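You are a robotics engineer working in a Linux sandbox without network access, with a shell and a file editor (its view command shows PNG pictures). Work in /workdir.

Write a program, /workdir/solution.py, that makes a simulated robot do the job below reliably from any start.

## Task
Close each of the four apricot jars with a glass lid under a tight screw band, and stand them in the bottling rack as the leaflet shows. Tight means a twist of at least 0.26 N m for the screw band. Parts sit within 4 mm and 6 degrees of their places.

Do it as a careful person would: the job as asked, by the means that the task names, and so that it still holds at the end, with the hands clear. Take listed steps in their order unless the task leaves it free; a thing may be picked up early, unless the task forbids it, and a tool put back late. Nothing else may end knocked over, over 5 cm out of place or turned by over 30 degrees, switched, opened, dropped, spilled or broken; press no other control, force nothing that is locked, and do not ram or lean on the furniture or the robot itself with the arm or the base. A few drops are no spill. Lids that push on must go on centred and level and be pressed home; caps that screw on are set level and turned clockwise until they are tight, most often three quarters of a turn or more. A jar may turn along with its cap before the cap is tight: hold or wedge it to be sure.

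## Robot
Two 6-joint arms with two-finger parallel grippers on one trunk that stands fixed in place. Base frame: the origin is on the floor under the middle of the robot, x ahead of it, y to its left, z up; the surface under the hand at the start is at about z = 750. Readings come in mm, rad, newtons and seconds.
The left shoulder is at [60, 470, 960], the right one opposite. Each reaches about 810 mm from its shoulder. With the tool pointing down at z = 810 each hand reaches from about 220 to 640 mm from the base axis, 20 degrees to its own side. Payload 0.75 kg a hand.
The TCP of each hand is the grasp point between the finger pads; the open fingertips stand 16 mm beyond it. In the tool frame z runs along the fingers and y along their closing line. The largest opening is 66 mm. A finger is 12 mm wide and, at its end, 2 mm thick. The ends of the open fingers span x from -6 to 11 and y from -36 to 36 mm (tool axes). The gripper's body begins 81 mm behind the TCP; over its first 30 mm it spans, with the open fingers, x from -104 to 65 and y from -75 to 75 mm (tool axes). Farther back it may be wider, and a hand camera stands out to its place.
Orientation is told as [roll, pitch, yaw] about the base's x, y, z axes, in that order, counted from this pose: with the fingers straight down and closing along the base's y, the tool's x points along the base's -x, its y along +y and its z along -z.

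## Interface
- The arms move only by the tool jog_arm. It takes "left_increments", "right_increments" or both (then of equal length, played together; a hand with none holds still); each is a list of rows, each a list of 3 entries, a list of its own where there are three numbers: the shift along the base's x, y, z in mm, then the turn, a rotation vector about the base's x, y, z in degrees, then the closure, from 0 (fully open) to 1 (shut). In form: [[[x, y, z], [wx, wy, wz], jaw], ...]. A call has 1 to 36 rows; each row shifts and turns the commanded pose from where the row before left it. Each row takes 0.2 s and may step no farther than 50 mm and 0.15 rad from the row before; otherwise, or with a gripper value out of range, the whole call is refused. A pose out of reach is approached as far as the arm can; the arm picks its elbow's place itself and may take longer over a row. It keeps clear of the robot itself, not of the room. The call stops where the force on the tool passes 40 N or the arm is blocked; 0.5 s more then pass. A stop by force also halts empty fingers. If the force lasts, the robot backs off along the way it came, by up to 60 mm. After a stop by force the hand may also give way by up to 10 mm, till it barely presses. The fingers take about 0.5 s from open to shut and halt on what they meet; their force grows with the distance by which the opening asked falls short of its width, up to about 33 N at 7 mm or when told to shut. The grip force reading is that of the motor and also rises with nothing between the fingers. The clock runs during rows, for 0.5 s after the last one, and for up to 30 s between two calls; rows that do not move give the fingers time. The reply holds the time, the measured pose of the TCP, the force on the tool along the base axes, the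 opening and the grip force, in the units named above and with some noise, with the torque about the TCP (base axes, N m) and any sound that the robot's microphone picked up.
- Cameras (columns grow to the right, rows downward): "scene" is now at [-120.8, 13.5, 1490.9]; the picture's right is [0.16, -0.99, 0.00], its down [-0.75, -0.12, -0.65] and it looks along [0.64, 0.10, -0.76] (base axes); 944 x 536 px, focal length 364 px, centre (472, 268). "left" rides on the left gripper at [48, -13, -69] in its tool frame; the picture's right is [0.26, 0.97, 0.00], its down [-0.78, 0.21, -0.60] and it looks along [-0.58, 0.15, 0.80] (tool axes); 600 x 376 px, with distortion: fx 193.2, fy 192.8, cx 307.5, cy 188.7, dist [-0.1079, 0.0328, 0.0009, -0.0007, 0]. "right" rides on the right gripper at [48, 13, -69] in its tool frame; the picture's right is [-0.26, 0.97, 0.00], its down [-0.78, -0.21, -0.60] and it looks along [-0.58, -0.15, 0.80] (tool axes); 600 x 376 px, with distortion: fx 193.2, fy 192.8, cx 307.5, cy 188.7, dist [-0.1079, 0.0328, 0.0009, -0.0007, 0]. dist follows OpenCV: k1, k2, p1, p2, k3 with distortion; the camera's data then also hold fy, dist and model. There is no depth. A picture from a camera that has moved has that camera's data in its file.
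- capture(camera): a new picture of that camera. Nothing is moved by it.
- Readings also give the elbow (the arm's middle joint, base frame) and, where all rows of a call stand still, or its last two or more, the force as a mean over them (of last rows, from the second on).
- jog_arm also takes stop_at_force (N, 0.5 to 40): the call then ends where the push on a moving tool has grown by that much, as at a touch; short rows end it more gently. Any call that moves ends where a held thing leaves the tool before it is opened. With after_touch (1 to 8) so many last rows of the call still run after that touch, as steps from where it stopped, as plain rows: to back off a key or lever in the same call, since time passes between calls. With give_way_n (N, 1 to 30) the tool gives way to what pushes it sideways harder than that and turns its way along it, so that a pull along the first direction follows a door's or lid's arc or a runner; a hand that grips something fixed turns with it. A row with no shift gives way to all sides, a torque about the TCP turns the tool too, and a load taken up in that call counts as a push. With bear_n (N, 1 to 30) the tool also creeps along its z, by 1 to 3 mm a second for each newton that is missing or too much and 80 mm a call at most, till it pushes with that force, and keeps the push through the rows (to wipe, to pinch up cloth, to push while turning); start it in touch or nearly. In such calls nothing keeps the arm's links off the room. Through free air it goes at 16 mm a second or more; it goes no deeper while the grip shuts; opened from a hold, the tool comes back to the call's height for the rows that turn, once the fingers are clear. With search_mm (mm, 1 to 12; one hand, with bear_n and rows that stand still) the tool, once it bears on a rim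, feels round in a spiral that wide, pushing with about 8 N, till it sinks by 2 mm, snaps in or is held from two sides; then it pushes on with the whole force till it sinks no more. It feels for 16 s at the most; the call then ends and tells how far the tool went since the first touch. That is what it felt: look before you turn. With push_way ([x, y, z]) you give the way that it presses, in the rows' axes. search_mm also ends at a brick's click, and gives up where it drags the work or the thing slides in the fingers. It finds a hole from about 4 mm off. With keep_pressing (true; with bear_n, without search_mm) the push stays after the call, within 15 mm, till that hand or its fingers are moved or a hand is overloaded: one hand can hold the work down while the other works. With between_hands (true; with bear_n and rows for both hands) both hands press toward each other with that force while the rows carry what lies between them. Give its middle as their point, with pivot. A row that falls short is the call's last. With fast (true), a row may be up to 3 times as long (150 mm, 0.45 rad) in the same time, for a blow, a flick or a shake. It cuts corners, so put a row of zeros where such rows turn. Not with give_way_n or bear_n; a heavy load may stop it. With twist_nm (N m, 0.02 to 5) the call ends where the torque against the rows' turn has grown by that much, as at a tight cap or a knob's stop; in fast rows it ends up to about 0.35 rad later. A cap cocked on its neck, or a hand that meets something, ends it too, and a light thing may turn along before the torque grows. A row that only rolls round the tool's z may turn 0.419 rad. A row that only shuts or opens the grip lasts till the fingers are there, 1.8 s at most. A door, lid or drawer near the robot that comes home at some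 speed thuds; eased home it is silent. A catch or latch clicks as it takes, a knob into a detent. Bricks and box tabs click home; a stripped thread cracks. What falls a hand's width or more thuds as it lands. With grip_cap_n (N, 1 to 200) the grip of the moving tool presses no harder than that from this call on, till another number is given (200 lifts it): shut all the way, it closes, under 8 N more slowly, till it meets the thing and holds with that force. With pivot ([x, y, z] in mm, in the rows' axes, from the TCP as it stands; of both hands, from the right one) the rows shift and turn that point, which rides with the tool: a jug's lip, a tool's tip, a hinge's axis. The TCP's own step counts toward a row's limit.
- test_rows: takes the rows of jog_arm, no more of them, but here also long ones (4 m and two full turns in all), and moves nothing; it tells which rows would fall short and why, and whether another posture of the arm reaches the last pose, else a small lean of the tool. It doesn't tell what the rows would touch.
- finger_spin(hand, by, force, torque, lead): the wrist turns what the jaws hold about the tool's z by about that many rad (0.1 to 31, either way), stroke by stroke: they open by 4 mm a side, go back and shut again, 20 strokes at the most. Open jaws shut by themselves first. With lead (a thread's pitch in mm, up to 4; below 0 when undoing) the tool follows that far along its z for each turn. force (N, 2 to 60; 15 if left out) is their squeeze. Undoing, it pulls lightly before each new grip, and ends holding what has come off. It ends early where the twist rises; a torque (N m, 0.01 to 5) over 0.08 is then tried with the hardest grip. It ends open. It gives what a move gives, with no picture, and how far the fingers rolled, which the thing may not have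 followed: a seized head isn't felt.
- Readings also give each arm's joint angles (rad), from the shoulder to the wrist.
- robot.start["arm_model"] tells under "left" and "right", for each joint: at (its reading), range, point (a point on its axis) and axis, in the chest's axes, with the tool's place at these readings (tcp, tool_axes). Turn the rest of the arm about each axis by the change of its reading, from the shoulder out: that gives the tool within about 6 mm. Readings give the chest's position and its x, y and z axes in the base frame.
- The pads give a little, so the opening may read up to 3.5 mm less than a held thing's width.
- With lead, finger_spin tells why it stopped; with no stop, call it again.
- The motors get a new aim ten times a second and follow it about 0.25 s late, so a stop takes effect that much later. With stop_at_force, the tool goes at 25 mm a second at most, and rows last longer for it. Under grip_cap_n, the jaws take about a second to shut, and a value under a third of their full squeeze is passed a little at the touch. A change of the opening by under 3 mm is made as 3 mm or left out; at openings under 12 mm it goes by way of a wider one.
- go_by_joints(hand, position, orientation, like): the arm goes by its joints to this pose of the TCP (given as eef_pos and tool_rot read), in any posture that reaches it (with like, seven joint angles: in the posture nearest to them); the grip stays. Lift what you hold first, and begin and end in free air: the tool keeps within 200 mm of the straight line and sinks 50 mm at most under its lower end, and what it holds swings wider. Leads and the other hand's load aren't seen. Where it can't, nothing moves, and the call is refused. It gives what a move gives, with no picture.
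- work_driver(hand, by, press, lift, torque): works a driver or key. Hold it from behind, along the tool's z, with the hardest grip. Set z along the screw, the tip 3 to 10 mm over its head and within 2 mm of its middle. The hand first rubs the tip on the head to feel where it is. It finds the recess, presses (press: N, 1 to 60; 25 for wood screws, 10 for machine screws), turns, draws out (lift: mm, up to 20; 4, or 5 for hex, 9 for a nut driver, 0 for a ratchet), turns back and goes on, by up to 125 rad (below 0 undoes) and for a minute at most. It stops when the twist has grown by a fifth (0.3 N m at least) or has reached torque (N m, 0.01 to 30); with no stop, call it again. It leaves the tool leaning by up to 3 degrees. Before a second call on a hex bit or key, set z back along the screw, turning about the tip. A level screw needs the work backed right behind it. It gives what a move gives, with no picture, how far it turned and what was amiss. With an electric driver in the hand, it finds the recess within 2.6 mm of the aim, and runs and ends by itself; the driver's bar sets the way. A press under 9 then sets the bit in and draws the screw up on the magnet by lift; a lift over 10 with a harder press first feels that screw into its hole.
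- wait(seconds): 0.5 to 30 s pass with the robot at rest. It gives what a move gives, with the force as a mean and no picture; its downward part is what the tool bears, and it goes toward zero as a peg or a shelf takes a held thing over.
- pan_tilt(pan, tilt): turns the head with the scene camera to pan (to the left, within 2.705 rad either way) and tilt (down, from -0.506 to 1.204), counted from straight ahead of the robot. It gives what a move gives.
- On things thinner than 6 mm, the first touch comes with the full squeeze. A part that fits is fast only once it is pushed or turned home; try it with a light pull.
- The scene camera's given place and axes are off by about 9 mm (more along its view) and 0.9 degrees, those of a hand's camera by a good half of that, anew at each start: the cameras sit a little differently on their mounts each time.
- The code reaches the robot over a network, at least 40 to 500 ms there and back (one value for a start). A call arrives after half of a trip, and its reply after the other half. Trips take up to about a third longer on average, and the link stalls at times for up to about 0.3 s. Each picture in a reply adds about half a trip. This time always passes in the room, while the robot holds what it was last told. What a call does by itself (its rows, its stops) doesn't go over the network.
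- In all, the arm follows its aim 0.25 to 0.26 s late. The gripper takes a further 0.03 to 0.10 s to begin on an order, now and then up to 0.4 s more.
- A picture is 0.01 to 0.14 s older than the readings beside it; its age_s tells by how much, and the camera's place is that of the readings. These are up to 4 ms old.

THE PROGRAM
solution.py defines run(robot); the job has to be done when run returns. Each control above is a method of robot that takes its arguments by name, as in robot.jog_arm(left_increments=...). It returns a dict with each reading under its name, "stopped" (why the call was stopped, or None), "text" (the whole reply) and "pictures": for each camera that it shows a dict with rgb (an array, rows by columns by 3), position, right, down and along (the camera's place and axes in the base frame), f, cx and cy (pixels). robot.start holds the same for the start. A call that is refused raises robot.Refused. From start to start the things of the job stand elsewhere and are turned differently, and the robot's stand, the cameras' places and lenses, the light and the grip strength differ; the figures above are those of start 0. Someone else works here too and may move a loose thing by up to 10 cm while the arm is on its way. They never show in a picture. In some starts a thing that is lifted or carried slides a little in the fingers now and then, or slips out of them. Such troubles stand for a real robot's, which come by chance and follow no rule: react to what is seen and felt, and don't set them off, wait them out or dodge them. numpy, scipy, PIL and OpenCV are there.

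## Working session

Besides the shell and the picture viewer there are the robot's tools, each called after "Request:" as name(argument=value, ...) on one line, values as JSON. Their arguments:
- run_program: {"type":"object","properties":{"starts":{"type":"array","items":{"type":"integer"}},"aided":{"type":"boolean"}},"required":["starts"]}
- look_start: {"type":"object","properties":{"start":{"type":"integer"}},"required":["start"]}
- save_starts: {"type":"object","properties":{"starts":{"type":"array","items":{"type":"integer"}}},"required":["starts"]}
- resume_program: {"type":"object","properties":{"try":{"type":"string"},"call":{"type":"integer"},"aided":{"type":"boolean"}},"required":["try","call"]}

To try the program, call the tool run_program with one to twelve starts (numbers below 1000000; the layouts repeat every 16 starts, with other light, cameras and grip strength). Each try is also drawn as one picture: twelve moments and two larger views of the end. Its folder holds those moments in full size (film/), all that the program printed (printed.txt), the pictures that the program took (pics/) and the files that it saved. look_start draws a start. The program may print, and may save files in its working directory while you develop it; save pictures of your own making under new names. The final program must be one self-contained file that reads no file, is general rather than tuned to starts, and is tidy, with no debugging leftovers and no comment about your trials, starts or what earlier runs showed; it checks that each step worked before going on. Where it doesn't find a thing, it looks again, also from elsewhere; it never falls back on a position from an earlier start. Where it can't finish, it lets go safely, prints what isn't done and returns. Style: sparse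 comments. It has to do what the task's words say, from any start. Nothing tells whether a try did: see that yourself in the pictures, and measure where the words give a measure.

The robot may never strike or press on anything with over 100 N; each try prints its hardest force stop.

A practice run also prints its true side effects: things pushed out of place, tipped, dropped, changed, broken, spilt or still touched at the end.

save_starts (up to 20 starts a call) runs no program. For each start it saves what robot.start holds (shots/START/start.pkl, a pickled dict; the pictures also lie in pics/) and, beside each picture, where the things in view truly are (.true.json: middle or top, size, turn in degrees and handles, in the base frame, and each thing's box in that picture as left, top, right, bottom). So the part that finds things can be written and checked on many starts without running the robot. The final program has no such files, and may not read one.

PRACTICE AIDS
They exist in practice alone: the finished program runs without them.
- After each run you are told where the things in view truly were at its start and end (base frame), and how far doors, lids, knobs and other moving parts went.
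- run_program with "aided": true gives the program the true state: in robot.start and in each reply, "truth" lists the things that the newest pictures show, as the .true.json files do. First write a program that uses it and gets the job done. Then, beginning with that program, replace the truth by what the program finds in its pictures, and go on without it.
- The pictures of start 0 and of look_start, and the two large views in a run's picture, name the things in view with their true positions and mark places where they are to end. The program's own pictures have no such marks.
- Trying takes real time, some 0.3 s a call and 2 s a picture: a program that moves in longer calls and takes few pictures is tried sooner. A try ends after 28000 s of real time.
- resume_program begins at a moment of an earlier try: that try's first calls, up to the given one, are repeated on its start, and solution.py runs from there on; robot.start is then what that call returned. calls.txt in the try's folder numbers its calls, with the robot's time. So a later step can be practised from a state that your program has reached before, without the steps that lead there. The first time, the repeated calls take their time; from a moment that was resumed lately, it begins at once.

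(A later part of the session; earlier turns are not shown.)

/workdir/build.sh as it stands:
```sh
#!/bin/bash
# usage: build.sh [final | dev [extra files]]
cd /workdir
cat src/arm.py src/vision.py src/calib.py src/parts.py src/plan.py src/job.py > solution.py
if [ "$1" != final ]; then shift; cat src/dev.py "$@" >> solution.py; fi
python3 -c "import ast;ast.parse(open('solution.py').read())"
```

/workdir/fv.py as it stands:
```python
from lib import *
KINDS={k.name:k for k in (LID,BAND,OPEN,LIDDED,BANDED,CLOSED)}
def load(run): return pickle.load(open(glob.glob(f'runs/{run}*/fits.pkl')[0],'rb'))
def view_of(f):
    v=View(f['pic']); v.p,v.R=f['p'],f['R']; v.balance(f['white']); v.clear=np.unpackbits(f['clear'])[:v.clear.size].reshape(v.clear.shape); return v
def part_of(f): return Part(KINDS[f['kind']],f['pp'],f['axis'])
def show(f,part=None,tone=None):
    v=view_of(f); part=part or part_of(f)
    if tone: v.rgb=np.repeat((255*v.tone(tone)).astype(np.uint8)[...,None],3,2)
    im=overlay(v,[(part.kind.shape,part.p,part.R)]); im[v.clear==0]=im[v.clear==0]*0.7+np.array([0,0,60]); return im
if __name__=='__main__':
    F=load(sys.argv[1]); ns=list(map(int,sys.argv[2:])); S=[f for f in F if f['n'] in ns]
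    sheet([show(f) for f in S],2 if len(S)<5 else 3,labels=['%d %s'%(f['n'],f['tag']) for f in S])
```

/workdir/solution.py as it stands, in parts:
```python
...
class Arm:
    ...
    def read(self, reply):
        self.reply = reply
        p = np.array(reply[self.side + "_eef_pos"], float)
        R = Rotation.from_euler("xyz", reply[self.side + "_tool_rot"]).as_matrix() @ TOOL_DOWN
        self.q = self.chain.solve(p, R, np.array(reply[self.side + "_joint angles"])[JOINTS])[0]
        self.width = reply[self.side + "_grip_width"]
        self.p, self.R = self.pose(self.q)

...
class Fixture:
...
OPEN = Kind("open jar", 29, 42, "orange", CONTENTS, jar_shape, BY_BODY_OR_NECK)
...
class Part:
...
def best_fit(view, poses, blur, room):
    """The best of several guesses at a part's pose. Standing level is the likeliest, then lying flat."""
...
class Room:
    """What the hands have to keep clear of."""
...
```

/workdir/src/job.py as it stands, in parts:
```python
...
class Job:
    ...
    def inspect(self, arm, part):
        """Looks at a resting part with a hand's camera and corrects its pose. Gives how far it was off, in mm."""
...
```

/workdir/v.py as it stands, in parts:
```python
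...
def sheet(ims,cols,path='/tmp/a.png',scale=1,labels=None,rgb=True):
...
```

```bash
cd /workdir && ./build.sh final && python3 - <<'EOF'
import symtable,builtins,re,ast
s=open('/workdir/solution.py').read(); top=symtable.symtable(s,'s','exec'); defined={x.get_name() for x in top.get_symbols() if x.is_assigned() or x.is_imported() or x.is_namespace()}
def walk(t):
    for x in t.get_symbols():
        if x.is_global() and x.is_referenced() and x.get_name() not in defined and not hasattr(builtins,x.get_name()): print('undefined',t.get_name(),x.get_name())
        if t.get_type()=='function' and x.is_local() and not x.is_referenced() and x.get_name() not in('_','self') and not any(x.get_name() in [y.get_name() for y in c.get_symbols()] for c in t.get_children()) and t.get_name()!='lambda': print('unused local',t.get_name(),x.get_name())
    for c in t.get_children(): walk(c)
walk(top)
for n in defined|set(re.findall(r'def (\w+)',s))|set(re.findall(r'self\.(\w+)',s)):
    if len(re.findall(r'\b%s\b'%n,s))<2: print('unused',n)
print(len(s.split('\n')),max(map(len,s.split('\n'))), [l for l in s.split('\n') if '#' in l or 'print' in l or 'open(' in l])
EOF
cat > t3.py <<'EOF'
from fv import *
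class FA:
    held=None
    def look(s): return s.v
run='055_start162'; S=[eval(l) for l in open(f'runs/{run}/states.txt')]; s=S[0]
f=[f for f in load(run) if f['n']==82][0]
j=Job.__new__(Job); j.room=room=Room(*[Fixture(sh,x[0],np.array(x[1])) for sh,x in zip((board_shape,rack_shape),s['fx'])]); room.span=s['span']
a=FA(); a.v=view_of(f); part=Part(OPEN,[659.7,126.4,804]); print(best_fit(a.v,[part],7,room).score); print(j.inspect(a,part),part.p,part.tilt,part.score)
sheet([show(f,part),show(f,Part(OPEN,[659.7,126.4,804]))],2)
EOF
python3 t3.py; sed -n '/^    def follow_jar/,/^    def check_hold/p' src/job.py
```

```text
unused local genexpr .0
unused local genexpr .0
unused local contour out
unused local fingers_shape eye
unused local genexpr .0
unused local adjust attempt
unused local hull grow
unused local genexpr .0
unused local genexpr .0
unused local find_rack p
unused local find_rack R
unused local genexpr .0
unused local resting_poses out
unused local resting_poses rests
unused local resting_poses middle
unused local genexpr .0
unused local hand_balls opening
unused local hand_balls radius
unused local best_pose spare
unused local best_pose balls
unused local genexpr .0
unused local genexpr .0
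unused local genexpr .0
unused local genexpr .0
unused local genexpr .0
unused local plan_travel stall
unused local genexpr .0
unused local above p
unused local above R
unused local genexpr .0
unused local genexpr .0
unused local survey stage
unused local genexpr .0
unused local carry lean
unused local seat play
unused local genexpr .0
unused local genexpr .0
unused local genexpr .0
unused run
1841 120 ['        # From afar, an open jar that lies along the line of sight looks much like one that stands.', '            print("Not done: %d of the 4 jars are not closed and in the rack, because %s." % (left, reason))']
0.918488320991979
1.3615752606275204 [661.06 126.33 804.01] 0.0 0.9192160274836856
    def follow_jar(self, view, grid, others):
        """Finds the jar in work again if it has fallen or been moved."""
        if self.jar.stays(view):
            return
        mask, self.doubt = view.clear.copy(), True
        if self.jar.kind.cover:
            for other in others:
                if other.stays(view, other.score - 0.3):
                    other.hide(view)
            found = find_parts(view, self.jar.kind, self.room, grid, 2, 0.8)
            self.jar = max(found, key=lambda part: part.score, default=self.jar)
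        view.clear = mask

    def survey(self):
        """Finds everything anew, with both arms out of the way."""
        for arm in self.arms:
            self.park(arm)
        room, view = self.room, self.scene_view()
        grid = plan_grid([room.board.p[0] - 40, room.board.p[1]], 320, 640, 4, BOARD)
        keep_to_table(view, room)
        room.cloth = find_cloth(view, grid)
        self.check_rack(view)
        for cup in sorted(self.racked - self.rechecked):
            if not self.jar and Part(CLOSED, room.cup(cup)).cover().likeness(view) < 0.15:
                self.racked.remove(cup)
                self.rechecked.add(cup)
                self.jar, self.doubt = Part(CLOSED, room.cup(cup)), True
        open_jars = [part for part in room.parts if part.kind is OPEN and part is not self.jar]
        room.parts = self.in_rack()
        for jar in room.parts:
            jar.hide(view)
        if self.jar:
            self.follow_jar(view, grid, open_jars)
        fallen = [jar for jar in open_jars if jar.tilt > 55 and jar.seen_closely and jar.stays(view)]
        for part in filter(None, (self.jar, self.askew, *fallen)):
            room.parts.append(part)
            part.hide(view)
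        stage = STAGES.index(self.jar.kind) if self.jar else -1
        missing = {kind: 4 - len(self.racked) - (stage >= used) for kind, used in ((OPEN, 0), (BAND, 2), (LID, 1))}
        missing[OPEN] -= len(fallen)
        for least_score in (1.0, 0.6):
            for kind in missing:
                found = find_parts(view, kind, room, grid, missing[kind], least_score)
                missing[kind] -= len(found)
                room.parts += found

    def search(self, kind):
        """Goes over the table with the hands' cameras. Gives each part of a kind that is new."""
        room = self.room
        for arm in self.arms:
            for x, y, spin in ((330, 100, 0), (500, 150, 0), (450, 400, -50), (400, 450, 30), (260, 200, -70)):
                p = np.array([x, y * arm.sign, 950.0])
                R = arm.facing(p, 10, spin * arm.sign)
                if not plan_travel(room, arm, p, R):
                    continue
                self.travel(arm, p, R)
                view = arm.look()
                keep_to_table(view, room)
                for part in room.parts:
                    part.hide(view)
                for part in find_parts(view, kind, room, plan_grid(p, 260, 260, 4, BOARD), 2, 0.9):
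                    if part.p[0] < room.board.p[0] + 260:
                        yield part
            self.park(arm)

    def choose(self, kind, place, spare):
        """The next part of a kind to fetch, or None. Where the head sees none, the hands look for one."""
        if not any(part.kind is kind and part not in spare for part in self.room.parts):
            self.room.parts += itertools.islice(self.search(kind), 1)
        return most_urgent(self.room, self.arms, kind, place, spare)

    def inspect(self, arm, part):
        """Looks at a resting part with a hand's camera and corrects its pose. Gives how far it was off, in mm."""
        view = arm.look()
        if arm.held:
            self.measure_hold(arm, view).hide(view)
        foot = part.p - 12 * part.axis
        standing = Part(part.kind, [*foot[:2], self.room.level_at(foot) + part.kind.half])
        found = best_fit(view, [part, standing] if part.tilt > 55 else [part], 7, self.room)
        if found.score < 1.2:
            grid = plan_grid(part.p, 111, 111, 3, self.room.level_at(part.p))
            mask = view.clear.copy()
            keep_to_table(view, self.room)
            for neighbour in self.room.parts:
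                if neighbour is not part and neighbour.kind.tone == part.kind.tone:
                    neighbour.hide(view)
            others = find_parts(view, part.kind, self.room, grid, 1, 0.6)
            found = max([found, *others], key=lambda guess: guess.score - 0.2 * (guess.tilt > part.tilt + 55))
            view.clear = mask
        found = best_fit(view, [found], 2, self.room)
        part.seen_closely = found.score > 0.7
        require(part.seen_closely, "the %s is not where it was" % part.kind.name)
        change = np.linalg.norm((found.p - part.p) * [1, 1, 0.5]) + 30 * np.linalg.norm(found.axis - part.axis)
        part.p, part.axis, part.score = found.p, found.axis, found.score
        return change

    def check_hold(self, arm):
```

View /tmp/a.png

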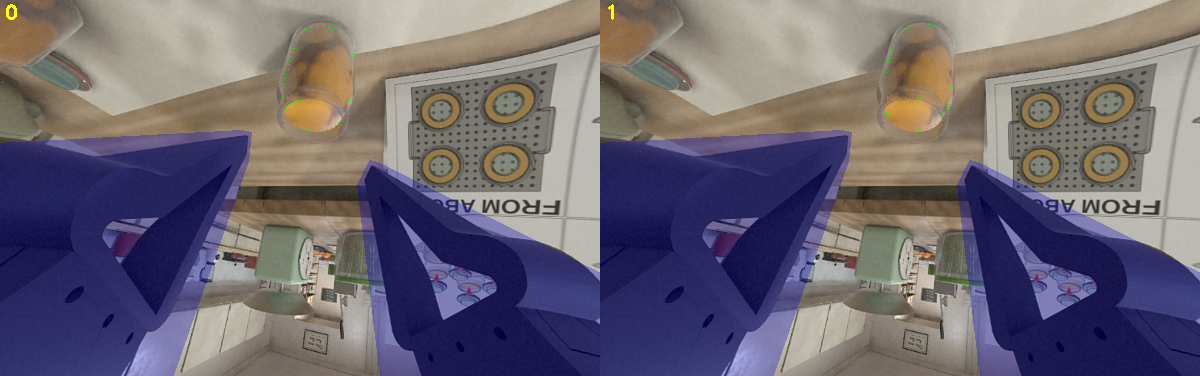

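```bash
cd /workdir && cat build.sh && grep -n "for attempt" src/calib.py && wc -l solution.py && python -c "import ast;ast.parse(open('solution.py').read())"
```

```text
#!/bin/bash
# usage: build.sh [final | dev [extra files]]
cd /workdir
cat src/arm.py src/vision.py src/calib.py src/parts.py src/plan.py src/job.py > solution.py
if [ "$1" != final ]; then shift; cat src/dev.py "$@" >> solution.py; fi
python3 -c "import ast;ast.parse(open('solution.py').read())"
36:    for attempt in range(tries):
86:    for attempt in range(8):
1840 solution.py
```

```bash
cd /workdir && sed -n 30,100p src/calib.py
```

```text
            outline[:, 0] += thing.p - view.p
            spot = view.pixels(outline[:, 0] + view.p)
            outlines.append((tone, outline[(np.abs(spot - view.middle) < view.middle + 60).all(1)]))
    if sum(len(outline) for _, outline in outlines) < 10:
        return 0
    stiffness, best = spring(shift, degrees), None
    for attempt in range(tries):
        start = twisted(view.p, LEVEL, CHANCE.normal(size=6) / np.sqrt(np.diag(stiffness)) * (attempt > 0))
        p, R, hits, seen, _ = align(view, lambda eye: outlines, *start, (view.p, LEVEL), stiffness, reaches)
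        moved = twist_between(view.p, LEVEL, p, R)
        merit = hits - 0.5 * moved @ stiffness @ moved
        if best is None or merit > best[0]:
            best = merit, p, R, hits / (seen + 5)
    _, p, R, share = best
    view.p, view.R = view.p - (p - view.p) @ R, R.T @ view.R
    return share


TRIM_SPREAD = np.array([4, 2, 2, 8, 8, 8, 7, 5, 7, 2, 2, 2.0])


def sight_fingers(arm, views):
    """Finds where a hand's camera sits from how its fingers show. Gives a view of them with the room blurred away."""
    own = copy.copy(views[0])
    own.raw, own.clear = np.mean([view.raw for view in views], 0), np.ones_like(own.clear)
    own.balance(np.median([view.white for view in views], 0))
    own.p, own.R = arm.mount
    sight(own, [Fixture(fingers_shape, 0 * UP, LEVEL)], 5, 0.3, (16, 12, 8, 6, 4, 3, 2.5), 16)
    arm.trim[6:] = twist_between(*arm.mount, own.p, own.R)
    return own


def adjust(arms, own_views, views, fixtures):
    """One least-squares step for the arms' trims, the fixtures' places and the views' camera poses."""
    first = 12 * len(arms) + 3 * len(fixtures)
    size = first + 6 * len(views)
    terms = []

    def term(columns, matrix, wanted, weight, scale, whole=False):
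        terms.append((np.concatenate(columns), matrix, wanted, weight, scale, whole))

    for i, (arm, own) in enumerate(zip(arms, own_views)):
        term([12 * i + np.arange(12)], np.diag(1 / TRIM_SPREAD), -arm.trim / TRIM_SPREAD, 1, 99)
        own.p, own.R = twisted(*arm.mount, arm.trim[6:])
        offset, weight, gain, _ = match(own, fingers_shape, 0 * UP, LEVEL, 2.5)
        term([12 * i + 6 + np.arange(6)], -gain @ carried(-own.p), offset, weight, 0.8)
    for k, view in enumerate(views):
        own, i = first + 6 * k + np.arange(6), arms.index(view.arm)
        p, R, sway = view.arm.camera(view.q)
        term([own, 12 * i + np.arange(12)], np.hstack([np.eye(6), -sway]) / 0.6,
             twist_between(view.p, view.R, p, R) / 0.6, 1, 5, True)
        for j, thing in enumerate(fixtures):
            offset, weight, gain, _ = match(view, thing.shape, thing.p, thing.R, 2.5)
            term([own, 12 * len(arms) + 3 * j + np.arange(3)],
                 np.hstack([-gain @ carried(thing.p - view.p), gain[:, FLAT]]), offset, weight, 0.8)
    step = np.zeros(size)
    for attempt in range(8):
        firmness, push = 1e-4 * np.eye(size), np.zeros(size)
        for columns, matrix, wanted, weight, scale, whole in terms:
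            miss = (wanted - matrix @ step[columns]) ** 2
            w = weight / (1 + (miss.sum() if whole else miss) / scale ** 2)
            firmness[np.ix_(columns, columns)] += (matrix.T * w) @ matrix
            push[columns] += (matrix.T * w) @ wanted
        step = np.linalg.solve(firmness, push)
    for i, arm in enumerate(arms):
        arm.trim = arm.trim + step[12 * i:12 * i + 12]
    for j, thing in enumerate(fixtures):
        twist = np.zeros(6)
        twist[FLAT] = step[12 * len(arms) + 3 * j:][:3]
        thing.p, thing.R = twisted(thing.p, thing.R, twist)
    for k, view in enumerate(views):
```

```bash
cd /workdir && sed -i 's/    for attempt in range(8):/    for _ in range(8):/' src/calib.py && ./build.sh final && cp -r src old/src_j && cp solution.py old/solution_j.py && md5sum solution.py
```

```text
f511be429330aab706c073333d813b8f  solution.py
```

Request:
run_program(starts=[176,177,178,179,180,181,182,183,185,187,189,191])

```text
start 176: the program ran to its end; ended at 1417 s after 929 calls; force stops 0; side effects: none; picture: runs/056_start176/film.png
truly, at the start (base frame, mm): apricot preserve jar middle [492.0, 302.0, 804.0], turned -167.0 degrees; glass jar lid middle [521.0, 137.0, 772.0], turned 156.0 degrees; apricot preserve jar middle [652.0, -60.0, 804.0], turned 72.0 degrees; glass jar lid middle [398.0, -313.0, 772.0], turned -3.0 degrees; apricot preserve jar middle [420.0, 106.0, 804.0], turned -159.0 degrees; glass jar lid middle [441.0, 184.0, 772.0], turned -3.0 degrees; apricot preserve jar middle [434.0, -220.0, 804.0], turned 111.0 degrees; glass jar lid middle [501.0, -313.0, 772.0], turned 86.0 degrees; screw band middle [580.0, 270.0, 771.0], turned -90.0 degrees; screw band middle [682.0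, -206.0, 768.0], turned 56.0 degrees; screw band middle [381.0, 272.0, 771.0], turned -125.0 degrees; screw band middle [664.0, -331.0, 771.0], turned -120.0 degrees; bottling rack middle [505.0, -60.0, 784.0], turned -90.0 degrees; bottling board middle [520.0, -60.0, 756.0], turned -90.0 degrees
truly, at the end (base frame, mm): apricot preserve jar middle [550.0, -15.0, 808.0], turned 146.0 degrees; glass jar lid middle [460.0, -103.0, 854.0], turned 118.0 degrees; apricot preserve jar middle [550.0, -103.0, 808.0], turned 65.0 degrees; glass jar lid middle [549.0, -15.0, 854.0], turned 19.0 degrees; apricot preserve jar middle [460.0, -13.0, 808.0], turned -179.0 degrees; glass jar lid middle [460.0, -14.0, 854.0], turned -40.0 degrees; apricot preserve jar middle [460.0, -104.0, 808.0], turned 126.0 degrees; glass jar lid middle [550.0, -104.0, 854.0], turned 105.0 degrees; screw band middle [550.0, -15.0, 848.0], turned 33.0 degrees; screw band middle [460.0, -13.0, 848.0], turned -107.0 degrees; screw band middle [550.0, -103.0, 848.0], turned -8.0 degrees; screw band middle [460.0, -104.0, 848.0], turned 165.0 degrees; khaki shorts middle [541.0, -574.0, 783.0], its own corners (two of the hem, then the upper outer ends) [[551.0, -528.0, 751.0], [422.0, -537.0, 751.0], [423.0, -641.0, 756.0], [571.0, -667.0, 752.0]], the middle of its top edge [465.0, -594.0, 751.0], 18% lying open

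start 177: the program ran to its end; ended at 1328 s after 791 calls; force stops 0; side effects: none; picture: runs/056_start177/film.png
truly, at the start (base frame, mm): apricot preserve jar middle [614.0, 146.0, 804.0], turned 20.0 degrees; glass jar lid middle [537.0, 397.0, 760.0], turned 37.0 degrees; apricot preserve jar middle [713.0, -76.0, 804.0], turned -171.0 degrees; glass jar lid middle [454.0, -340.0, 772.0], turned 9.0 degrees; apricot preserve jar middle [432.0, 151.0, 804.0], turned 62.0 degrees; glass jar lid middle [575.0, 233.0, 772.0], turned 167.0 degrees; apricot preserve jar middle [434.0, -197.0, 804.0], turned 84.0 degrees; glass jar lid middle [603.0, -190.0, 772.0], turned 120.0 degrees; screw band middle [630.0, 320.0, 771.0], turned -90.0 degrees; screw band middle [615.0, -379.0, 771.0], turned -144.0 degrees; screw band middle [525.0, 320.0, 771.0], turned -90.0 degrees; screw band middle [710.0, -334.0, 771.0], turned 21.0 degrees; bottling rack middle [555.0, -10.0, 784.0], turned -90.0 degrees; bottling board middle [570.0, -10.0, 756.0], turned -90.0 degrees
truly, at the end (base frame, mm): apricot preserve jar middle [511.0, 34.0, 808.0], turned 16.0 degrees; glass jar lid middle [511.0, 34.0, 854.0], turned 16.0 degrees; apricot preserve jar middle [600.0, -56.0, 808.0], turned -156.0 degrees; glass jar lid middle [600.0, -56.0, 854.0], turned 42.0 degrees; apricot preserve jar middle [600.0, 36.0, 808.0], turned 46.0 degrees; glass jar lid middle [600.0, 35.0, 854.0], turned 137.0 degrees; apricot preserve jar middle [511.0, -55.0, 808.0], turned 87.0 degrees; glass jar lid middle [511.0, -55.0, 854.0], turned 133.0 degrees; screw band middle [600.0, -56.0, 848.0], turned 30.0 degrees; screw band middle [600.0, 36.0, 848.0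], turned 64.0 degrees; screw band middle [511.0, -55.0, 848.0], turned -44.0 degrees; screw band middle [511.0, 34.0, 848.0], turned -96.0 degrees; khaki shorts middle [591.0, -524.0, 783.0], its own corners (two of the hem, then the upper outer ends) [[601.0, -478.0, 751.0], [472.0, -487.0, 751.0], [473.0, -591.0, 756.0], [621.0, -617.0, 752.0]], the middle of its top edge [515.0, -544.0, 751.0], 18% lying open

start 178: the program ran to its end; ended at 1318 s after 915 calls; force stops 0; side effects: none; picture: runs/056_start178/film.png
truly, at the start (base frame, mm): apricot preserve jar middle [618.0, 385.0, 804.0], turned -75.0 degrees; glass jar lid middle [384.0, 437.0, 772.0], turned -29.0 degrees; apricot preserve jar middle [556.0, -89.0, 804.0], turned -27.0 degrees; glass jar lid middle [601.0, -178.0, 772.0], turned 38.0 degrees; apricot preserve jar middle [378.0, 325.0, 804.0], turned -151.0 degrees; glass jar lid middle [533.0, 396.0, 772.0], turned -113.0 degrees; apricot preserve jar middle [661.0, 122.0, 804.0], turned 64.0 degrees; glass jar lid middle [387.0, -11.0, 772.0], turned -76.0 degrees; screw band middle [580.0, 470.0, 771.0], turned -90.0 degrees; screw band middle [402.0, -209.0, 771.0], turned -152.0 degrees; screw band middle [424.0, 524.0, 767.0], turned -108.0 degrees; screw band middle [509.0, -194.0, 771.0], turned 0.0 degrees; bottling rack middle [505.0, 140.0, 784.0], turned -90.0 degrees; bottling board middle [520.0, 140.0, 756.0], turned -90.0 degrees; khaki shorts middle [541.0, -374.0, 783.0], its own corners (two of the hem, then the upper outer ends) [[551.0, -328.0, 751.0], [422.0, -337.0, 751.0], [423.0, -441.0, 756.0], [571.0, -467.0, 752.0]], the middle of its top edge [465.0, -394.0, 751.0], 18% lying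 open
truly, at the end (base frame, mm): apricot preserve jar middle [461.0, 95.0, 808.0], turned -108.0 degrees; glass jar lid middle [549.0, 185.0, 854.0], turned -30.0 degrees; apricot preserve jar middle [460.0, 186.0, 808.0], turned 11.0 degrees; glass jar lid middle [460.0, 186.0, 854.0], turned 85.0 degrees; apricot preserve jar middle [549.0, 186.0, 808.0], turned -125.0 degrees; glass jar lid middle [462.0, 95.0, 854.0], turned -139.0 degrees; apricot preserve jar middle [549.0, 96.0, 808.0], turned 34.0 degrees; glass jar lid middle [549.0, 96.0, 854.0], turned -35.0 degrees; screw band middle [461.0, 95.0, 848.0], turned 33.0 degrees; screw band middle [549.0, 186.0, 848.0], turned -107.0 degrees; screw band middle [460.0, 186.0, 848.0], turned -50.0 degrees; screw band middle [549.0, 96.0, 848.0], turned 172.0 degrees; khaki shorts middle [541.0, -374.0, 783.0], its own corners (two of the hem, then the upper outer ends) [[551.0, -328.0, 751.0], [422.0, -337.0, 751.0], [423.0, -441.0, 756.0], [571.0, -467.0, 752.0]], the middle of its top edge [465.0, -394.0, 751.0], 18% lying open

start 179: the program ran to its end; ended at 1673 s after 1027 calls; force stops 0; side effects: none; picture: runs/056_start179/film.png
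truly, at the start (base frame, mm): apricot preserve jar middle [636.0, 257.0, 804.0], turned 3.0 degrees; glass jar lid middle [573.0, 502.0, 760.0], turned -84.0 degrees; apricot preserve jar middle [667.0, -163.0, 804.0], turned -160.0 degrees; glass jar lid middle [463.0, -155.0, 772.0], turned -91.0 degrees; apricot preserve jar middle [475.0, 250.0, 804.0], turned -90.0 degrees; glass jar lid middle [508.0, 329.0, 772.0], turned -135.0 degrees; apricot preserve jar middle [475.0, -70.0, 804.0], turned -90.0 degrees; glass jar lid middle [595.0, -75.0, 772.0], turned -124.0 degrees; screw band middle [580.0, 420.0, 771.0], turned -90.0 degrees; screw band middle [382.0, -204.0, 771.0], turned 55.0 degrees; screw band middle [474.0, 457.0, 771.0], turned -44.0 degrees; screw band middle [501.0, -266.0, 771.0], turned -72.0 degrees; bottling rack middle [505.0, 90.0, 784.0], turned -90.0 degrees; bottling board middle [520.0, 90.0, 756.0], turned -90.0 degrees; khaki shorts middle [541.0, -424.0, 783.0], its own corners (two of the hem, then the upper outer ends) [[551.0, -378.0, 751.0], [422.0, -387.0, 751.0], [423.0, -491.0, 756.0], [571.0, -517.0, 752.0]], the middle of its top edge [465.0, -444.0, 751.0], 18% lying open
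truly, at the end (base frame, mm): apricot preserve jar middle [461.0, 45.0, 808.0], turned -24.0 degrees; glass jar lid middle [268.0, 286.0, 760.0], turned -51.0 degrees; apricot preserve jar middle [316.0, -2.0, 792.0], turned -107.0 degrees; glass jar lid middle [552.0, 134.0, 854.0], turned -42.0 degrees; apricot preserve jar middle [551.0, 45.0, 808.0], turned -110.0 degrees; glass jar lid middle [552.0, 45.0, 854.0], turned -165.0 degrees; apricot preserve jar middle [551.0, 135.0, 808.0], turned -44.0 degrees; glass jar lid middle [461.0, 45.0, 854.0], turned -91.0 degrees; screw band middle [461.0, 45.0, 848.0], turned 45.0 degrees; screw band middle [551.0, 135.0, 848.0], turned -89.0 degrees; screw band middle [551.0, 45.0, 848.0], turned 25.0 degrees; screw band middle [501.0, -266.0, 771.0], turned -72.0 degrees; khaki shorts middle [541.0, -424.0, 783.0], its own corners (two of the hem, then the upper outer ends) [[551.0, -378.0, 751.0], [422.0, -387.0, 751.0], [423.0, -491.0, 756.0], [571.0, -517.0, 752.0]], the middle of its top edge [465.0, -444.0, 751.0], 18% lying open
Not done: 1 of the 4 jars are not closed and in the rack, because no glass lid was found.

start 180: the program ran to its end; ended at 1507 s after 791 calls; force stops 0; side effects: none; picture: runs/056_start180/film.png
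truly, at the start (base frame, mm): apricot preserve jar middle [490.0, 508.0, 792.0], turned 167.0 degrees; glass jar lid middle [615.0, 505.0, 760.0], turned -30.0 degrees; apricot preserve jar middle [702.0, -156.0, 804.0], turned -93.0 degrees; glass jar lid middle [618.0, -113.0, 772.0], turned 17.0 degrees; apricot preserve jar middle [465.0, 261.0, 804.0], turned 89.0 degrees; glass jar lid middle [452.0, 369.0, 772.0], turned -164.0 degrees; apricot preserve jar middle [560.0, -334.0, 789.0], turned 1.0 degrees; glass jar lid middle [684.0, -251.0, 772.0], turned 105.0 degrees; screw band middle [630.0, 420.0, 771.0], turned -90.0 degrees; screw band middle [434.0, -148.0, 771.0], turned -144.0 degrees; screw band middle [607.0, 266.0, 771.0], turned -139.0 degrees; screw band middle [486.0, -266.0, 771.0], turned -146.0 degrees; bottling rack middle [555.0, 90.0, 784.0], turned -90.0 degrees; bottling board middle [570.0, 90.0, 756.0], turned -90.0 degrees
truly, at the end (base frame, mm): apricot preserve jar middle [601.0, 135.0, 808.0], turned 134.0 degrees; glass jar lid middle [601.0, 135.0, 854.0], turned -53.0 degrees; apricot preserve jar middle [511.0, 45.0, 808.0], turned -71.0 degrees; glass jar lid middle [512.0, 135.0, 854.0], turned 70.0 degrees; apricot preserve jar middle [601.0, 45.0, 808.0], turned 53.0 degrees; glass jar lid middle [602.0, 46.0, 854.0], turned 155.0 degrees; apricot preserve jar middle [512.0, 135.0, 808.0], turned -156.0 degrees; glass jar lid middle [512.0, 45.0, 854.0], turned 161.0 degrees; screw band middle [512.0, 135.0, 848.0], turned 55.0 degrees; screw band middle [601.0, 45.0, 848.0], turned 45.0 degrees; screw band middle [601.0, 135.0, 848.0], turned 20.0 degrees; screw band middle [511.0, 45.0, 848.0], turned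 85.0 degrees; khaki shorts middle [590.0, -424.0, 783.0], its own corners (two of the hem, then the upper outer ends) [[602.0, -378.0, 751.0], [471.0, -388.0, 751.0], [472.0, -492.0, 755.0], [621.0, -517.0, 752.0]], the middle of its top edge [515.0, -444.0, 751.0], 18% lying open

start 181: the program ran to its end; ended at 1135 s after 775 calls; force stops 0; side effects: none; picture: runs/056_start181/film.png
truly, at the start (base frame, mm): apricot preserve jar middle [667.0, 238.0, 804.0], turned -131.0 degrees; glass jar lid middle [641.0, 415.0, 760.0], turned 58.0 degrees; apricot preserve jar middle [444.0, -198.0, 804.0], turned 115.0 degrees; glass jar lid middle [684.0, -262.0, 772.0], turned -16.0 degrees; apricot preserve jar middle [533.0, 239.0, 804.0], turned 32.0 degrees; glass jar lid middle [442.0, 212.0, 772.0], turned 72.0 degrees; apricot preserve jar middle [546.0, -244.0, 804.0], turned 66.0 degrees; glass jar lid middle [705.0, -127.0, 772.0], turned 150.0 degrees; screw band middle [630.0, 320.0, 771.0], turned -90.0 degrees; screw band middle [605.0, -347.0, 771.0], turned 17.0 degrees; screw band middle [470.0, 337.0, 771.0], turned 89.0 degrees; screw band middle [519.0, -374.0, 771.0], turned 178.0 degrees; bottling rack middle [555.0, -10.0, 784.0], turned -90.0 degrees; bottling board middle [570.0, -10.0, 756.0], turned -90.0 degrees
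truly, at the end (base frame, mm): apricot preserve jar middle [511.0, 35.0, 808.0], turned -155.0 degrees; glass jar lid middle [602.0, 35.0, 854.0], turned 15.0 degrees; apricot preserve jar middle [601.0, 35.0, 808.0], turned 147.0 degrees; glass jar lid middle [510.0, -53.0, 854.0], turned 6.0 degrees; apricot preserve jar middle [600.0, -54.0, 808.0], turned -45.0 degrees; glass jar lid middle [600.0, -54.0, 854.0], turned -4.0 degrees; apricot preserve jar middle [510.0, -54.0, 808.0], turned 87.0 degrees; glass jar lid middle [511.0, 34.0, 854.0], turned 169.0 degrees; screw band middle [511.0, 35.0, 848.0], turned 49.0 degrees; screw band middle [601.0, 35.0, 848.0], turned -122.0 degrees; screw band middle [600.0, -54.0, 848.0], turned 176.0 degrees; screw band middle [510.0, -54.0, 848.0], turned -47.0 degrees; khaki shorts middle [591.0, -524.0, 783.0], its own corners (two of the hem, then the upper outer ends) [[601.0, -478.0, 751.0], [472.0, -487.0, 751.0], [473.0, -591.0, 756.0], [621.0, -617.0, 752.0]], the middle of its top edge [515.0, -544.0, 751.0], 18% lying open

start 182: the program ran to its end; ended at 1266 s after 762 calls; force stops 0; side effects: none; picture: runs/056_start182/film.png
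truly, at the start (base frame, mm): apricot preserve jar middle [613.0, 252.0, 792.0], turned 156.0 degrees; glass jar lid middle [580.0, 85.0, 772.0], turned -90.0 degrees; apricot preserve jar middle [657.0, -470.0, 804.0], turned -7.0 degrees; glass jar lid middle [492.0, -398.0, 772.0], turned 167.0 degrees; apricot preserve jar middle [392.0, 80.0, 804.0], turned 64.0 degrees; glass jar lid middle [506.0, -19.0, 772.0], turned 164.0 degrees; apricot preserve jar middle [640.0, -332.0, 804.0], turned 170.0 degrees; glass jar lid middle [385.0, -383.0, 772.0], turned -179.0 degrees; screw band middle [580.0, 170.0, 771.0], turned -90.0 degrees; screw band middle [679.0, -201.0, 768.0], turned -98.0 degrees; screw band middle [488.0, 81.0, 771.0], turned -34.0 degrees; screw band middle [554.0, -510.0, 771.0], turned -9.0 degrees; bottling rack middle [505.0, -160.0, 784.0], turned -90.0 degrees; bottling board middle [520.0, -160.0, 756.0], turned -90.0 degrees
truly, at the end (base frame, mm): apricot preserve jar middle [551.0, -114.0, 808.0], turned 101.0 degrees; glass jar lid middle [461.0, -203.0, 854.0], turned -141.0 degrees; apricot preserve jar middle [461.0, -204.0, 808.0], turned 22.0 degrees; glass jar lid middle [550.0, -204.0, 854.0], turned -170.0 degrees; apricot preserve jar middle [549.0, -204.0, 808.0], turned 22.0 degrees; glass jar lid middle [460.0, -113.0, 854.0], turned 142.0 degrees; apricot preserve jar middle [460.0, -114.0, 808.0], turned -151.0 degrees; glass jar lid middle [551.0, -113.0, 854.0], turned -144.0 degrees; screw band middle [460.0, -114.0, 848.0], turned 39.0 degrees; screw band middle [549.0, -204.0, 848.0], turned 75.0 degrees; screw band middle [551.0, -114.0, 848.0], turned 97.0 degrees; screw band middle [461.0, -204.0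, 848.0], turned 171.0 degrees; khaki shorts middle [541.0, -674.0, 783.0], its own corners (two of the hem, then the upper outer ends) [[551.0, -628.0, 751.0], [422.0, -637.0, 751.0], [423.0, -741.0, 756.0], [571.0, -767.0, 752.0]], the middle of its top edge [465.0, -694.0, 751.0], 18% lying open

start 183: the program ran to its end; ended at 1129 s after 797 calls; force stops 0; side effects: none; picture: runs/056_start183/film.png
truly, at the start (base frame, mm): apricot preserve jar middle [502.0, 268.0, 804.0], turned -2.0 degrees; glass jar lid middle [552.0, 129.0, 772.0], turned -130.0 degrees; apricot preserve jar middle [666.0, -350.0, 804.0], turned 180.0 degrees; glass jar lid middle [483.0, -440.0, 768.0], turned 170.0 degrees; apricot preserve jar middle [520.0, 360.0, 792.0], turned 47.0 degrees; glass jar lid middle [422.0, 353.0, 760.0], turned 169.0 degrees; apricot preserve jar middle [669.0, -142.0, 804.0], turned 29.0 degrees; glass jar lid middle [522.0, -333.0, 772.0], turned 36.0 degrees; screw band middle [580.0, 270.0, 771.0], turned -90.0 degrees; screw band middle [614.0, -267.0, 771.0], turned -134.0 degrees; screw band middle [408.0, 156.0, 771.0], turned 58.0 degrees; screw band middle [376.0, -239.0, 771.0], turned 44.0 degrees; bottling rack middle [505.0, -60.0, 784.0], turned -90.0 degrees; bottling board middle [520.0, -60.0, 756.0], turned -90.0 degrees
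truly, at the end (base frame, mm): apricot preserve jar middle [460.0, -105.0, 808.0], turned -34.0 degrees; glass jar lid middle [459.0, -105.0, 854.0], turned -171.0 degrees; apricot preserve jar middle [550.0, -16.0, 808.0], turned -139.0 degrees; glass jar lid middle [459.0, -14.0, 854.0], turned -44.0 degrees; apricot preserve jar middle [459.0, -15.0, 808.0], turned -20.0 degrees; glass jar lid middle [549.0, -105.0, 854.0], turned 99.0 degrees; apricot preserve jar middle [550.0, -104.0, 808.0], turned 63.0 degrees; glass jar lid middle [550.0, -16.0, 854.0], turned 69.0 degrees; screw band middle [460.0, -105.0, 848.0], turned 16.0 degrees; screw band middle [459.0, -15.0, 848.0], turned 66.0 degrees; screw band middle [550.0, -104.0, 848.0], turned 131.0 degrees; screw band middle [550.0, -16.0, 848.0], turned 171.0 degrees; khaki shorts middle [541.0, -574.0, 784.0], its own corners (two of the hem, then the upper outer ends) [[551.0, -528.0, 751.0], [422.0, -537.0, 751.0], [423.0, -641.0, 756.0], [571.0, -667.0, 752.0]], the middle of its top edge [465.0, -594.0, 751.0], 18% lying open

start 185: the program ran to its end; ended at 1153 s after 630 calls; force stops 0; side effects: none; picture: runs/056_start185/film.png
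truly, at the start (base frame, mm): apricot preserve jar middle [623.0, 242.0, 804.0], turned 32.0 degrees; glass jar lid middle [522.0, 293.0, 772.0], turned 105.0 degrees; apricot preserve jar middle [666.0, 47.0, 804.0], turned -3.0 degrees; glass jar lid middle [616.0, -140.0, 772.0], turned -4.0 degrees; apricot preserve jar middle [404.0, 207.0, 804.0], turned -101.0 degrees; glass jar lid middle [501.0, 393.0, 772.0], turned 61.0 degrees; apricot preserve jar middle [475.0, -120.0, 804.0], turned -90.0 degrees; glass jar lid middle [450.0, -215.0, 772.0], turned 27.0 degrees; screw band middle [580.0, 370.0, 771.0], turned -90.0 degrees; screw band middle [613.0, -297.0, 771.0], turned -77.0 degrees; screw band middle [389.0, 292.0, 771.0], turned -1.0 degrees; screw band middle [377.0, -127.0, 771.0], turned 20.0 degrees; bottling rack middle [505.0, 40.0, 784.0], turned -90.0 degrees; bottling board middle [520.0, 40.0, 756.0], turned -90.0 degrees
truly, at the end (base frame, mm): apricot preserve jar middle [461.0, -4.0, 808.0], turned -10.0 degrees; glass jar lid middle [551.0, 85.0, 854.0], turned 86.0 degrees; apricot preserve jar middle [714.0, 82.0, 779.0], turned 53.0 degrees; glass jar lid middle [616.0, -140.0, 772.0], turned -4.0 degrees; apricot preserve jar middle [551.0, 84.0, 808.0], turned -98.0 degrees; glass jar lid middle [550.0, -6.0, 854.0], turned -27.0 degrees; apricot preserve jar middle [549.0, -6.0, 808.0], turned -44.0 degrees; glass jar lid middle [460.0, -5.0, 854.0], turned 53.0 degrees; screw band middle [551.0, 84.0, 848.0], turned -8.0 degrees; screw band middle [613.0, -297.0, 771.0], turned -77.0 degrees; screw band middle [461.0, -4.0, 848.0], turned 0.0 degrees; screw band middle [549.0, -6.0, 848.0], turned 163.0 degrees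; khaki shorts middle [541.0, -474.0, 783.0], its own corners (two of the hem, then the upper outer ends) [[551.0, -428.0, 751.0], [422.0, -437.0, 751.0], [423.0, -541.0, 756.0], [571.0, -567.0, 752.0]], the middle of its top edge [465.0, -494.0, 751.0], 18% lying open
Not done: 1 of the 4 jars are not closed and in the rack, because a part is out of reach.

start 187: the program ran to its end; ended at 1174 s after 778 calls; force stops 0; side effects: none; picture: runs/056_start187/film.png
truly, at the start (base frame, mm): apricot preserve jar middle [607.0, 259.0, 804.0], turned -90.0 degrees; glass jar lid middle [507.0, 466.0, 770.0], turned -2.0 degrees; apricot preserve jar middle [619.0, -68.0, 804.0], turned 93.0 degrees; glass jar lid middle [385.0, -276.0, 772.0], turned -52.0 degrees; apricot preserve jar middle [508.0, 253.0, 804.0], turned -177.0 degrees; glass jar lid middle [380.0, 278.0, 772.0], turned 112.0 degrees; apricot preserve jar middle [379.0, -158.0, 804.0], turned 7.0 degrees; glass jar lid middle [575.0, -169.0, 772.0], turned -89.0 degrees; screw band middle [580.0, 420.0, 771.0], turned -90.0 degrees; screw band middle [556.0, -253.0, 771.0], turned -132.0 degrees; screw band middle [406.0, 403.0, 771.0], turned 41.0 degrees; screw band middle [392.0, -60.0, 771.0], turned -23.0 degrees; khaki shorts middle [541.0, -424.0, 783.0], its own corners (two of the hem, then the upper outer ends) [[551.0, -378.0, 751.0], [422.0, -387.0, 751.0], [423.0, -491.0, 756.0], [571.0, -517.0, 752.0]], the middle of its top edge [465.0, -444.0, 751.0], 18% lying open; bottling rack middle [505.0, 90.0, 784.0], turned -90.0 degrees; bottling board middle [520.0, 90.0, 756.0], turned -90.0 degrees
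truly, at the end (base frame, mm): apricot preserve jar middle [461.0, 45.0, 808.0], turned -115.0 degrees; glass jar lid middle [462.0, 135.0, 854.0], turned -129.0 degrees; apricot preserve jar middle [461.0, 135.0, 808.0], turned 145.0 degrees; glass jar lid middle [551.0, 134.0, 854.0], turned 6.0 degrees; apricot preserve jar middle [551.0, 44.0, 808.0], turned 174.0 degrees; glass jar lid middle [552.0, 45.0, 854.0], turned 117.0 degrees; apricot preserve jar middle [551.0, 134.0, 808.0], turned 42.0 degrees; glass jar lid middle [461.0, 45.0, 854.0], turned -39.0 degrees; screw band middle [461.0, 135.0, 848.0], turned 33.0 degrees; screw band middle [461.0, 45.0, 848.0], turned 97.0 degrees; screw band middle [551.0, 134.0, 848.0], turned -174.0 degrees; screw band middle [551.0, 44.0, 848.0], turned 170.0 degrees; khaki shorts middle [541.0, -424.0, 783.0], its own corners (two of the hem, then the upper outer ends) [[551.0, -378.0, 751.0], [422.0, -387.0, 751.0], [423.0, -491.0, 756.0], [571.0, -517.0, 752.0]], the middle of its top edge [465.0, -444.0, 751.0], 18% lying open

start 189: the program ran to its end; ended at 1393 s after 891 calls; force stops 1, the hardest at 40 N; side effects: none; picture: runs/056_start189/film.png
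truly, at the start (base frame, mm): apricot preserve jar middle [397.0, 486.0, 778.0], turned 178.0 degrees; glass jar lid middle [555.0, 289.0, 772.0], turned -53.0 degrees; apricot preserve jar middle [377.0, -268.0, 804.0], turned 20.0 degrees; glass jar lid middle [494.0, -285.0, 772.0], turned 165.0 degrees; apricot preserve jar middle [429.0, 191.0, 804.0], turned -119.0 degrees; glass jar lid middle [618.0, 462.0, 760.0], turned 114.0 degrees; apricot preserve jar middle [457.0, -105.0, 804.0], turned 85.0 degrees; glass jar lid middle [657.0, -103.0, 772.0], turned 94.0 degrees; screw band middle [580.0, 370.0, 771.0], turned -90.0 degrees; screw band middle [561.0, -111.0, 771.0], turned 140.0 degrees; screw band middle [420.0, 306.0, 771.0], turned -167.0 degrees; screw band middle [660.0, -184.0, 771.0], turned 81.0 degrees; bottling rack middle [505.0, 40.0, 784.0], turned -90.0 degrees; bottling board middle [520.0, 40.0, 756.0], turned -90.0 degrees
truly, at the end (base frame, mm): apricot preserve jar middle [461.0, 85.0, 808.0], turned 78.0 degrees; glass jar lid middle [461.0, -4.0, 854.0], turned -110.0 degrees; apricot preserve jar middle [550.0, 86.0, 808.0], turned 75.0 degrees; glass jar lid middle [550.0, 87.0, 854.0], turned -127.0 degrees; apricot preserve jar middle [461.0, -4.0, 808.0], turned -124.0 degrees; glass jar lid middle [550.0, -4.0, 854.0], turned 13.0 degrees; apricot preserve jar middle [550.0, -4.0, 808.0], turned 68.0 degrees; glass jar lid middle [462.0, 85.0, 854.0], turned 178.0 degrees; screw band middle [550.0, 86.0, 848.0], turned 36.0 degrees; screw band middle [461.0, -4.0, 848.0], turned -44.0 degrees; screw band middle [550.0, -4.0, 848.0], turned -136.0 degrees; screw band middle [461.0, 85.0, 848.0], turned 177.0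 degrees; khaki shorts middle [541.0, -473.0, 783.0], its own corners (two of the hem, then the upper outer ends) [[551.0, -428.0, 751.0], [422.0, -437.0, 751.0], [423.0, -541.0, 756.0], [571.0, -567.0, 752.0]], the middle of its top edge [465.0, -494.0, 751.0], 18% lying open

start 191: the program ran to its end; ended at 1177 s after 789 calls; force stops 0; side effects: none; picture: runs/056_start191/film.png
truly, at the start (base frame, mm): apricot preserve jar middle [580.0, 200.0, 804.0], turned -90.0 degrees; glass jar lid middle [526.0, 282.0, 772.0], turned -151.0 degrees; apricot preserve jar middle [611.0, -299.0, 804.0], turned 169.0 degrees; glass jar lid middle [515.0, -202.0, 772.0], turned 54.0 degrees; apricot preserve jar middle [567.0, 458.0, 792.0], turned 74.0 degrees; glass jar lid middle [440.0, 384.0, 772.0], turned 109.0 degrees; apricot preserve jar middle [596.0, -195.0, 804.0], turned -100.0 degrees; glass jar lid middle [403.0, -337.0, 769.0], turned 105.0 degrees; screw band middle [580.0, 370.0, 771.0], turned -90.0 degrees; screw band middle [383.0, -189.0, 771.0], turned -162.0 degrees; screw band middle [396.0, 256.0, 771.0], turned 82.0 degrees; screw band middle [504.0, -316.0, 771.0], turned -112.0 degrees; bottling rack middle [505.0, 40.0, 784.0], turned -90.0 degrees; khaki shorts middle [541.0, -474.0, 783.0], its own corners (two of the hem, then the upper outer ends) [[551.0, -428.0, 751.0], [422.0, -437.0, 751.0], [423.0, -541.0, 756.0], [571.0, -567.0, 752.0]], the middle of its top edge [465.0, -494.0, 751.0], 18% lying open; bottling board middle [520.0, 40.0, 756.0], turned -90.0 degrees
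truly, at the end (base frame, mm): apricot preserve jar middle [551.0, 84.0, 808.0], turned -98.0 degrees; glass jar lid middle [549.0, -6.0, 854.0], turned 132.0 degrees; apricot preserve jar middle [461.0, -6.0, 808.0], turned -150.0 degrees; glass jar lid middle [461.0, -6.0, 854.0], turned 97.0 degrees; apricot preserve jar middle [549.0, -6.0, 808.0], turned -22.0 degrees; glass jar lid middle [552.0, 85.0, 854.0], turned 81.0 degrees; apricot preserve jar middle [461.0, 85.0, 808.0], turned -52.0 degrees; glass jar lid middle [462.0, 85.0, 854.0], turned -112.0 degrees; screw band middle [549.0, -6.0, 848.0], turned -65.0 degrees; screw band middle [551.0, 84.0, 848.0], turned -104.0 degrees; screw band middle [461.0, -6.0, 848.0], turned 176.0 degrees; screw band middle [461.0, 85.0, 848.0], turned 86.0 degrees; khaki shorts middle [541.0, -474.0, 783.0], its own corners (two of the hem, then the upper outer ends) [[551.0, -428.0, 751.0], [422.0, -437.0, 751.0], [423.0, -541.0, 756.0], [571.0, -567.0, 752.0]], the middle of its top edge [465.0, -494.0, 751.0], 18% lying open
```

```bash
cd /workdir && cat runs/056_start179/printed.txt && ls runs/056_start179 && ls runs/056_start179/pics | wc -l && cat runs/056_start185/printed.txt && head -5 runs/056_start185/calls.txt
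```

```text
Not done: 1 of the 4 jars are not closed and in the rack, because no glass lid was found.
calls.txt
film
film.png
pics
printed.txt
solution.py
478
Not done: 1 of the 4 jars are not closed and in the rack, because a part is out of reach.
1 1.0 s jog_arm
2 3.6 s go_by_joints
3 4.6 s jog_arm
4 7.1 s go_by_joints
5 8.5 s pan_tilt
```

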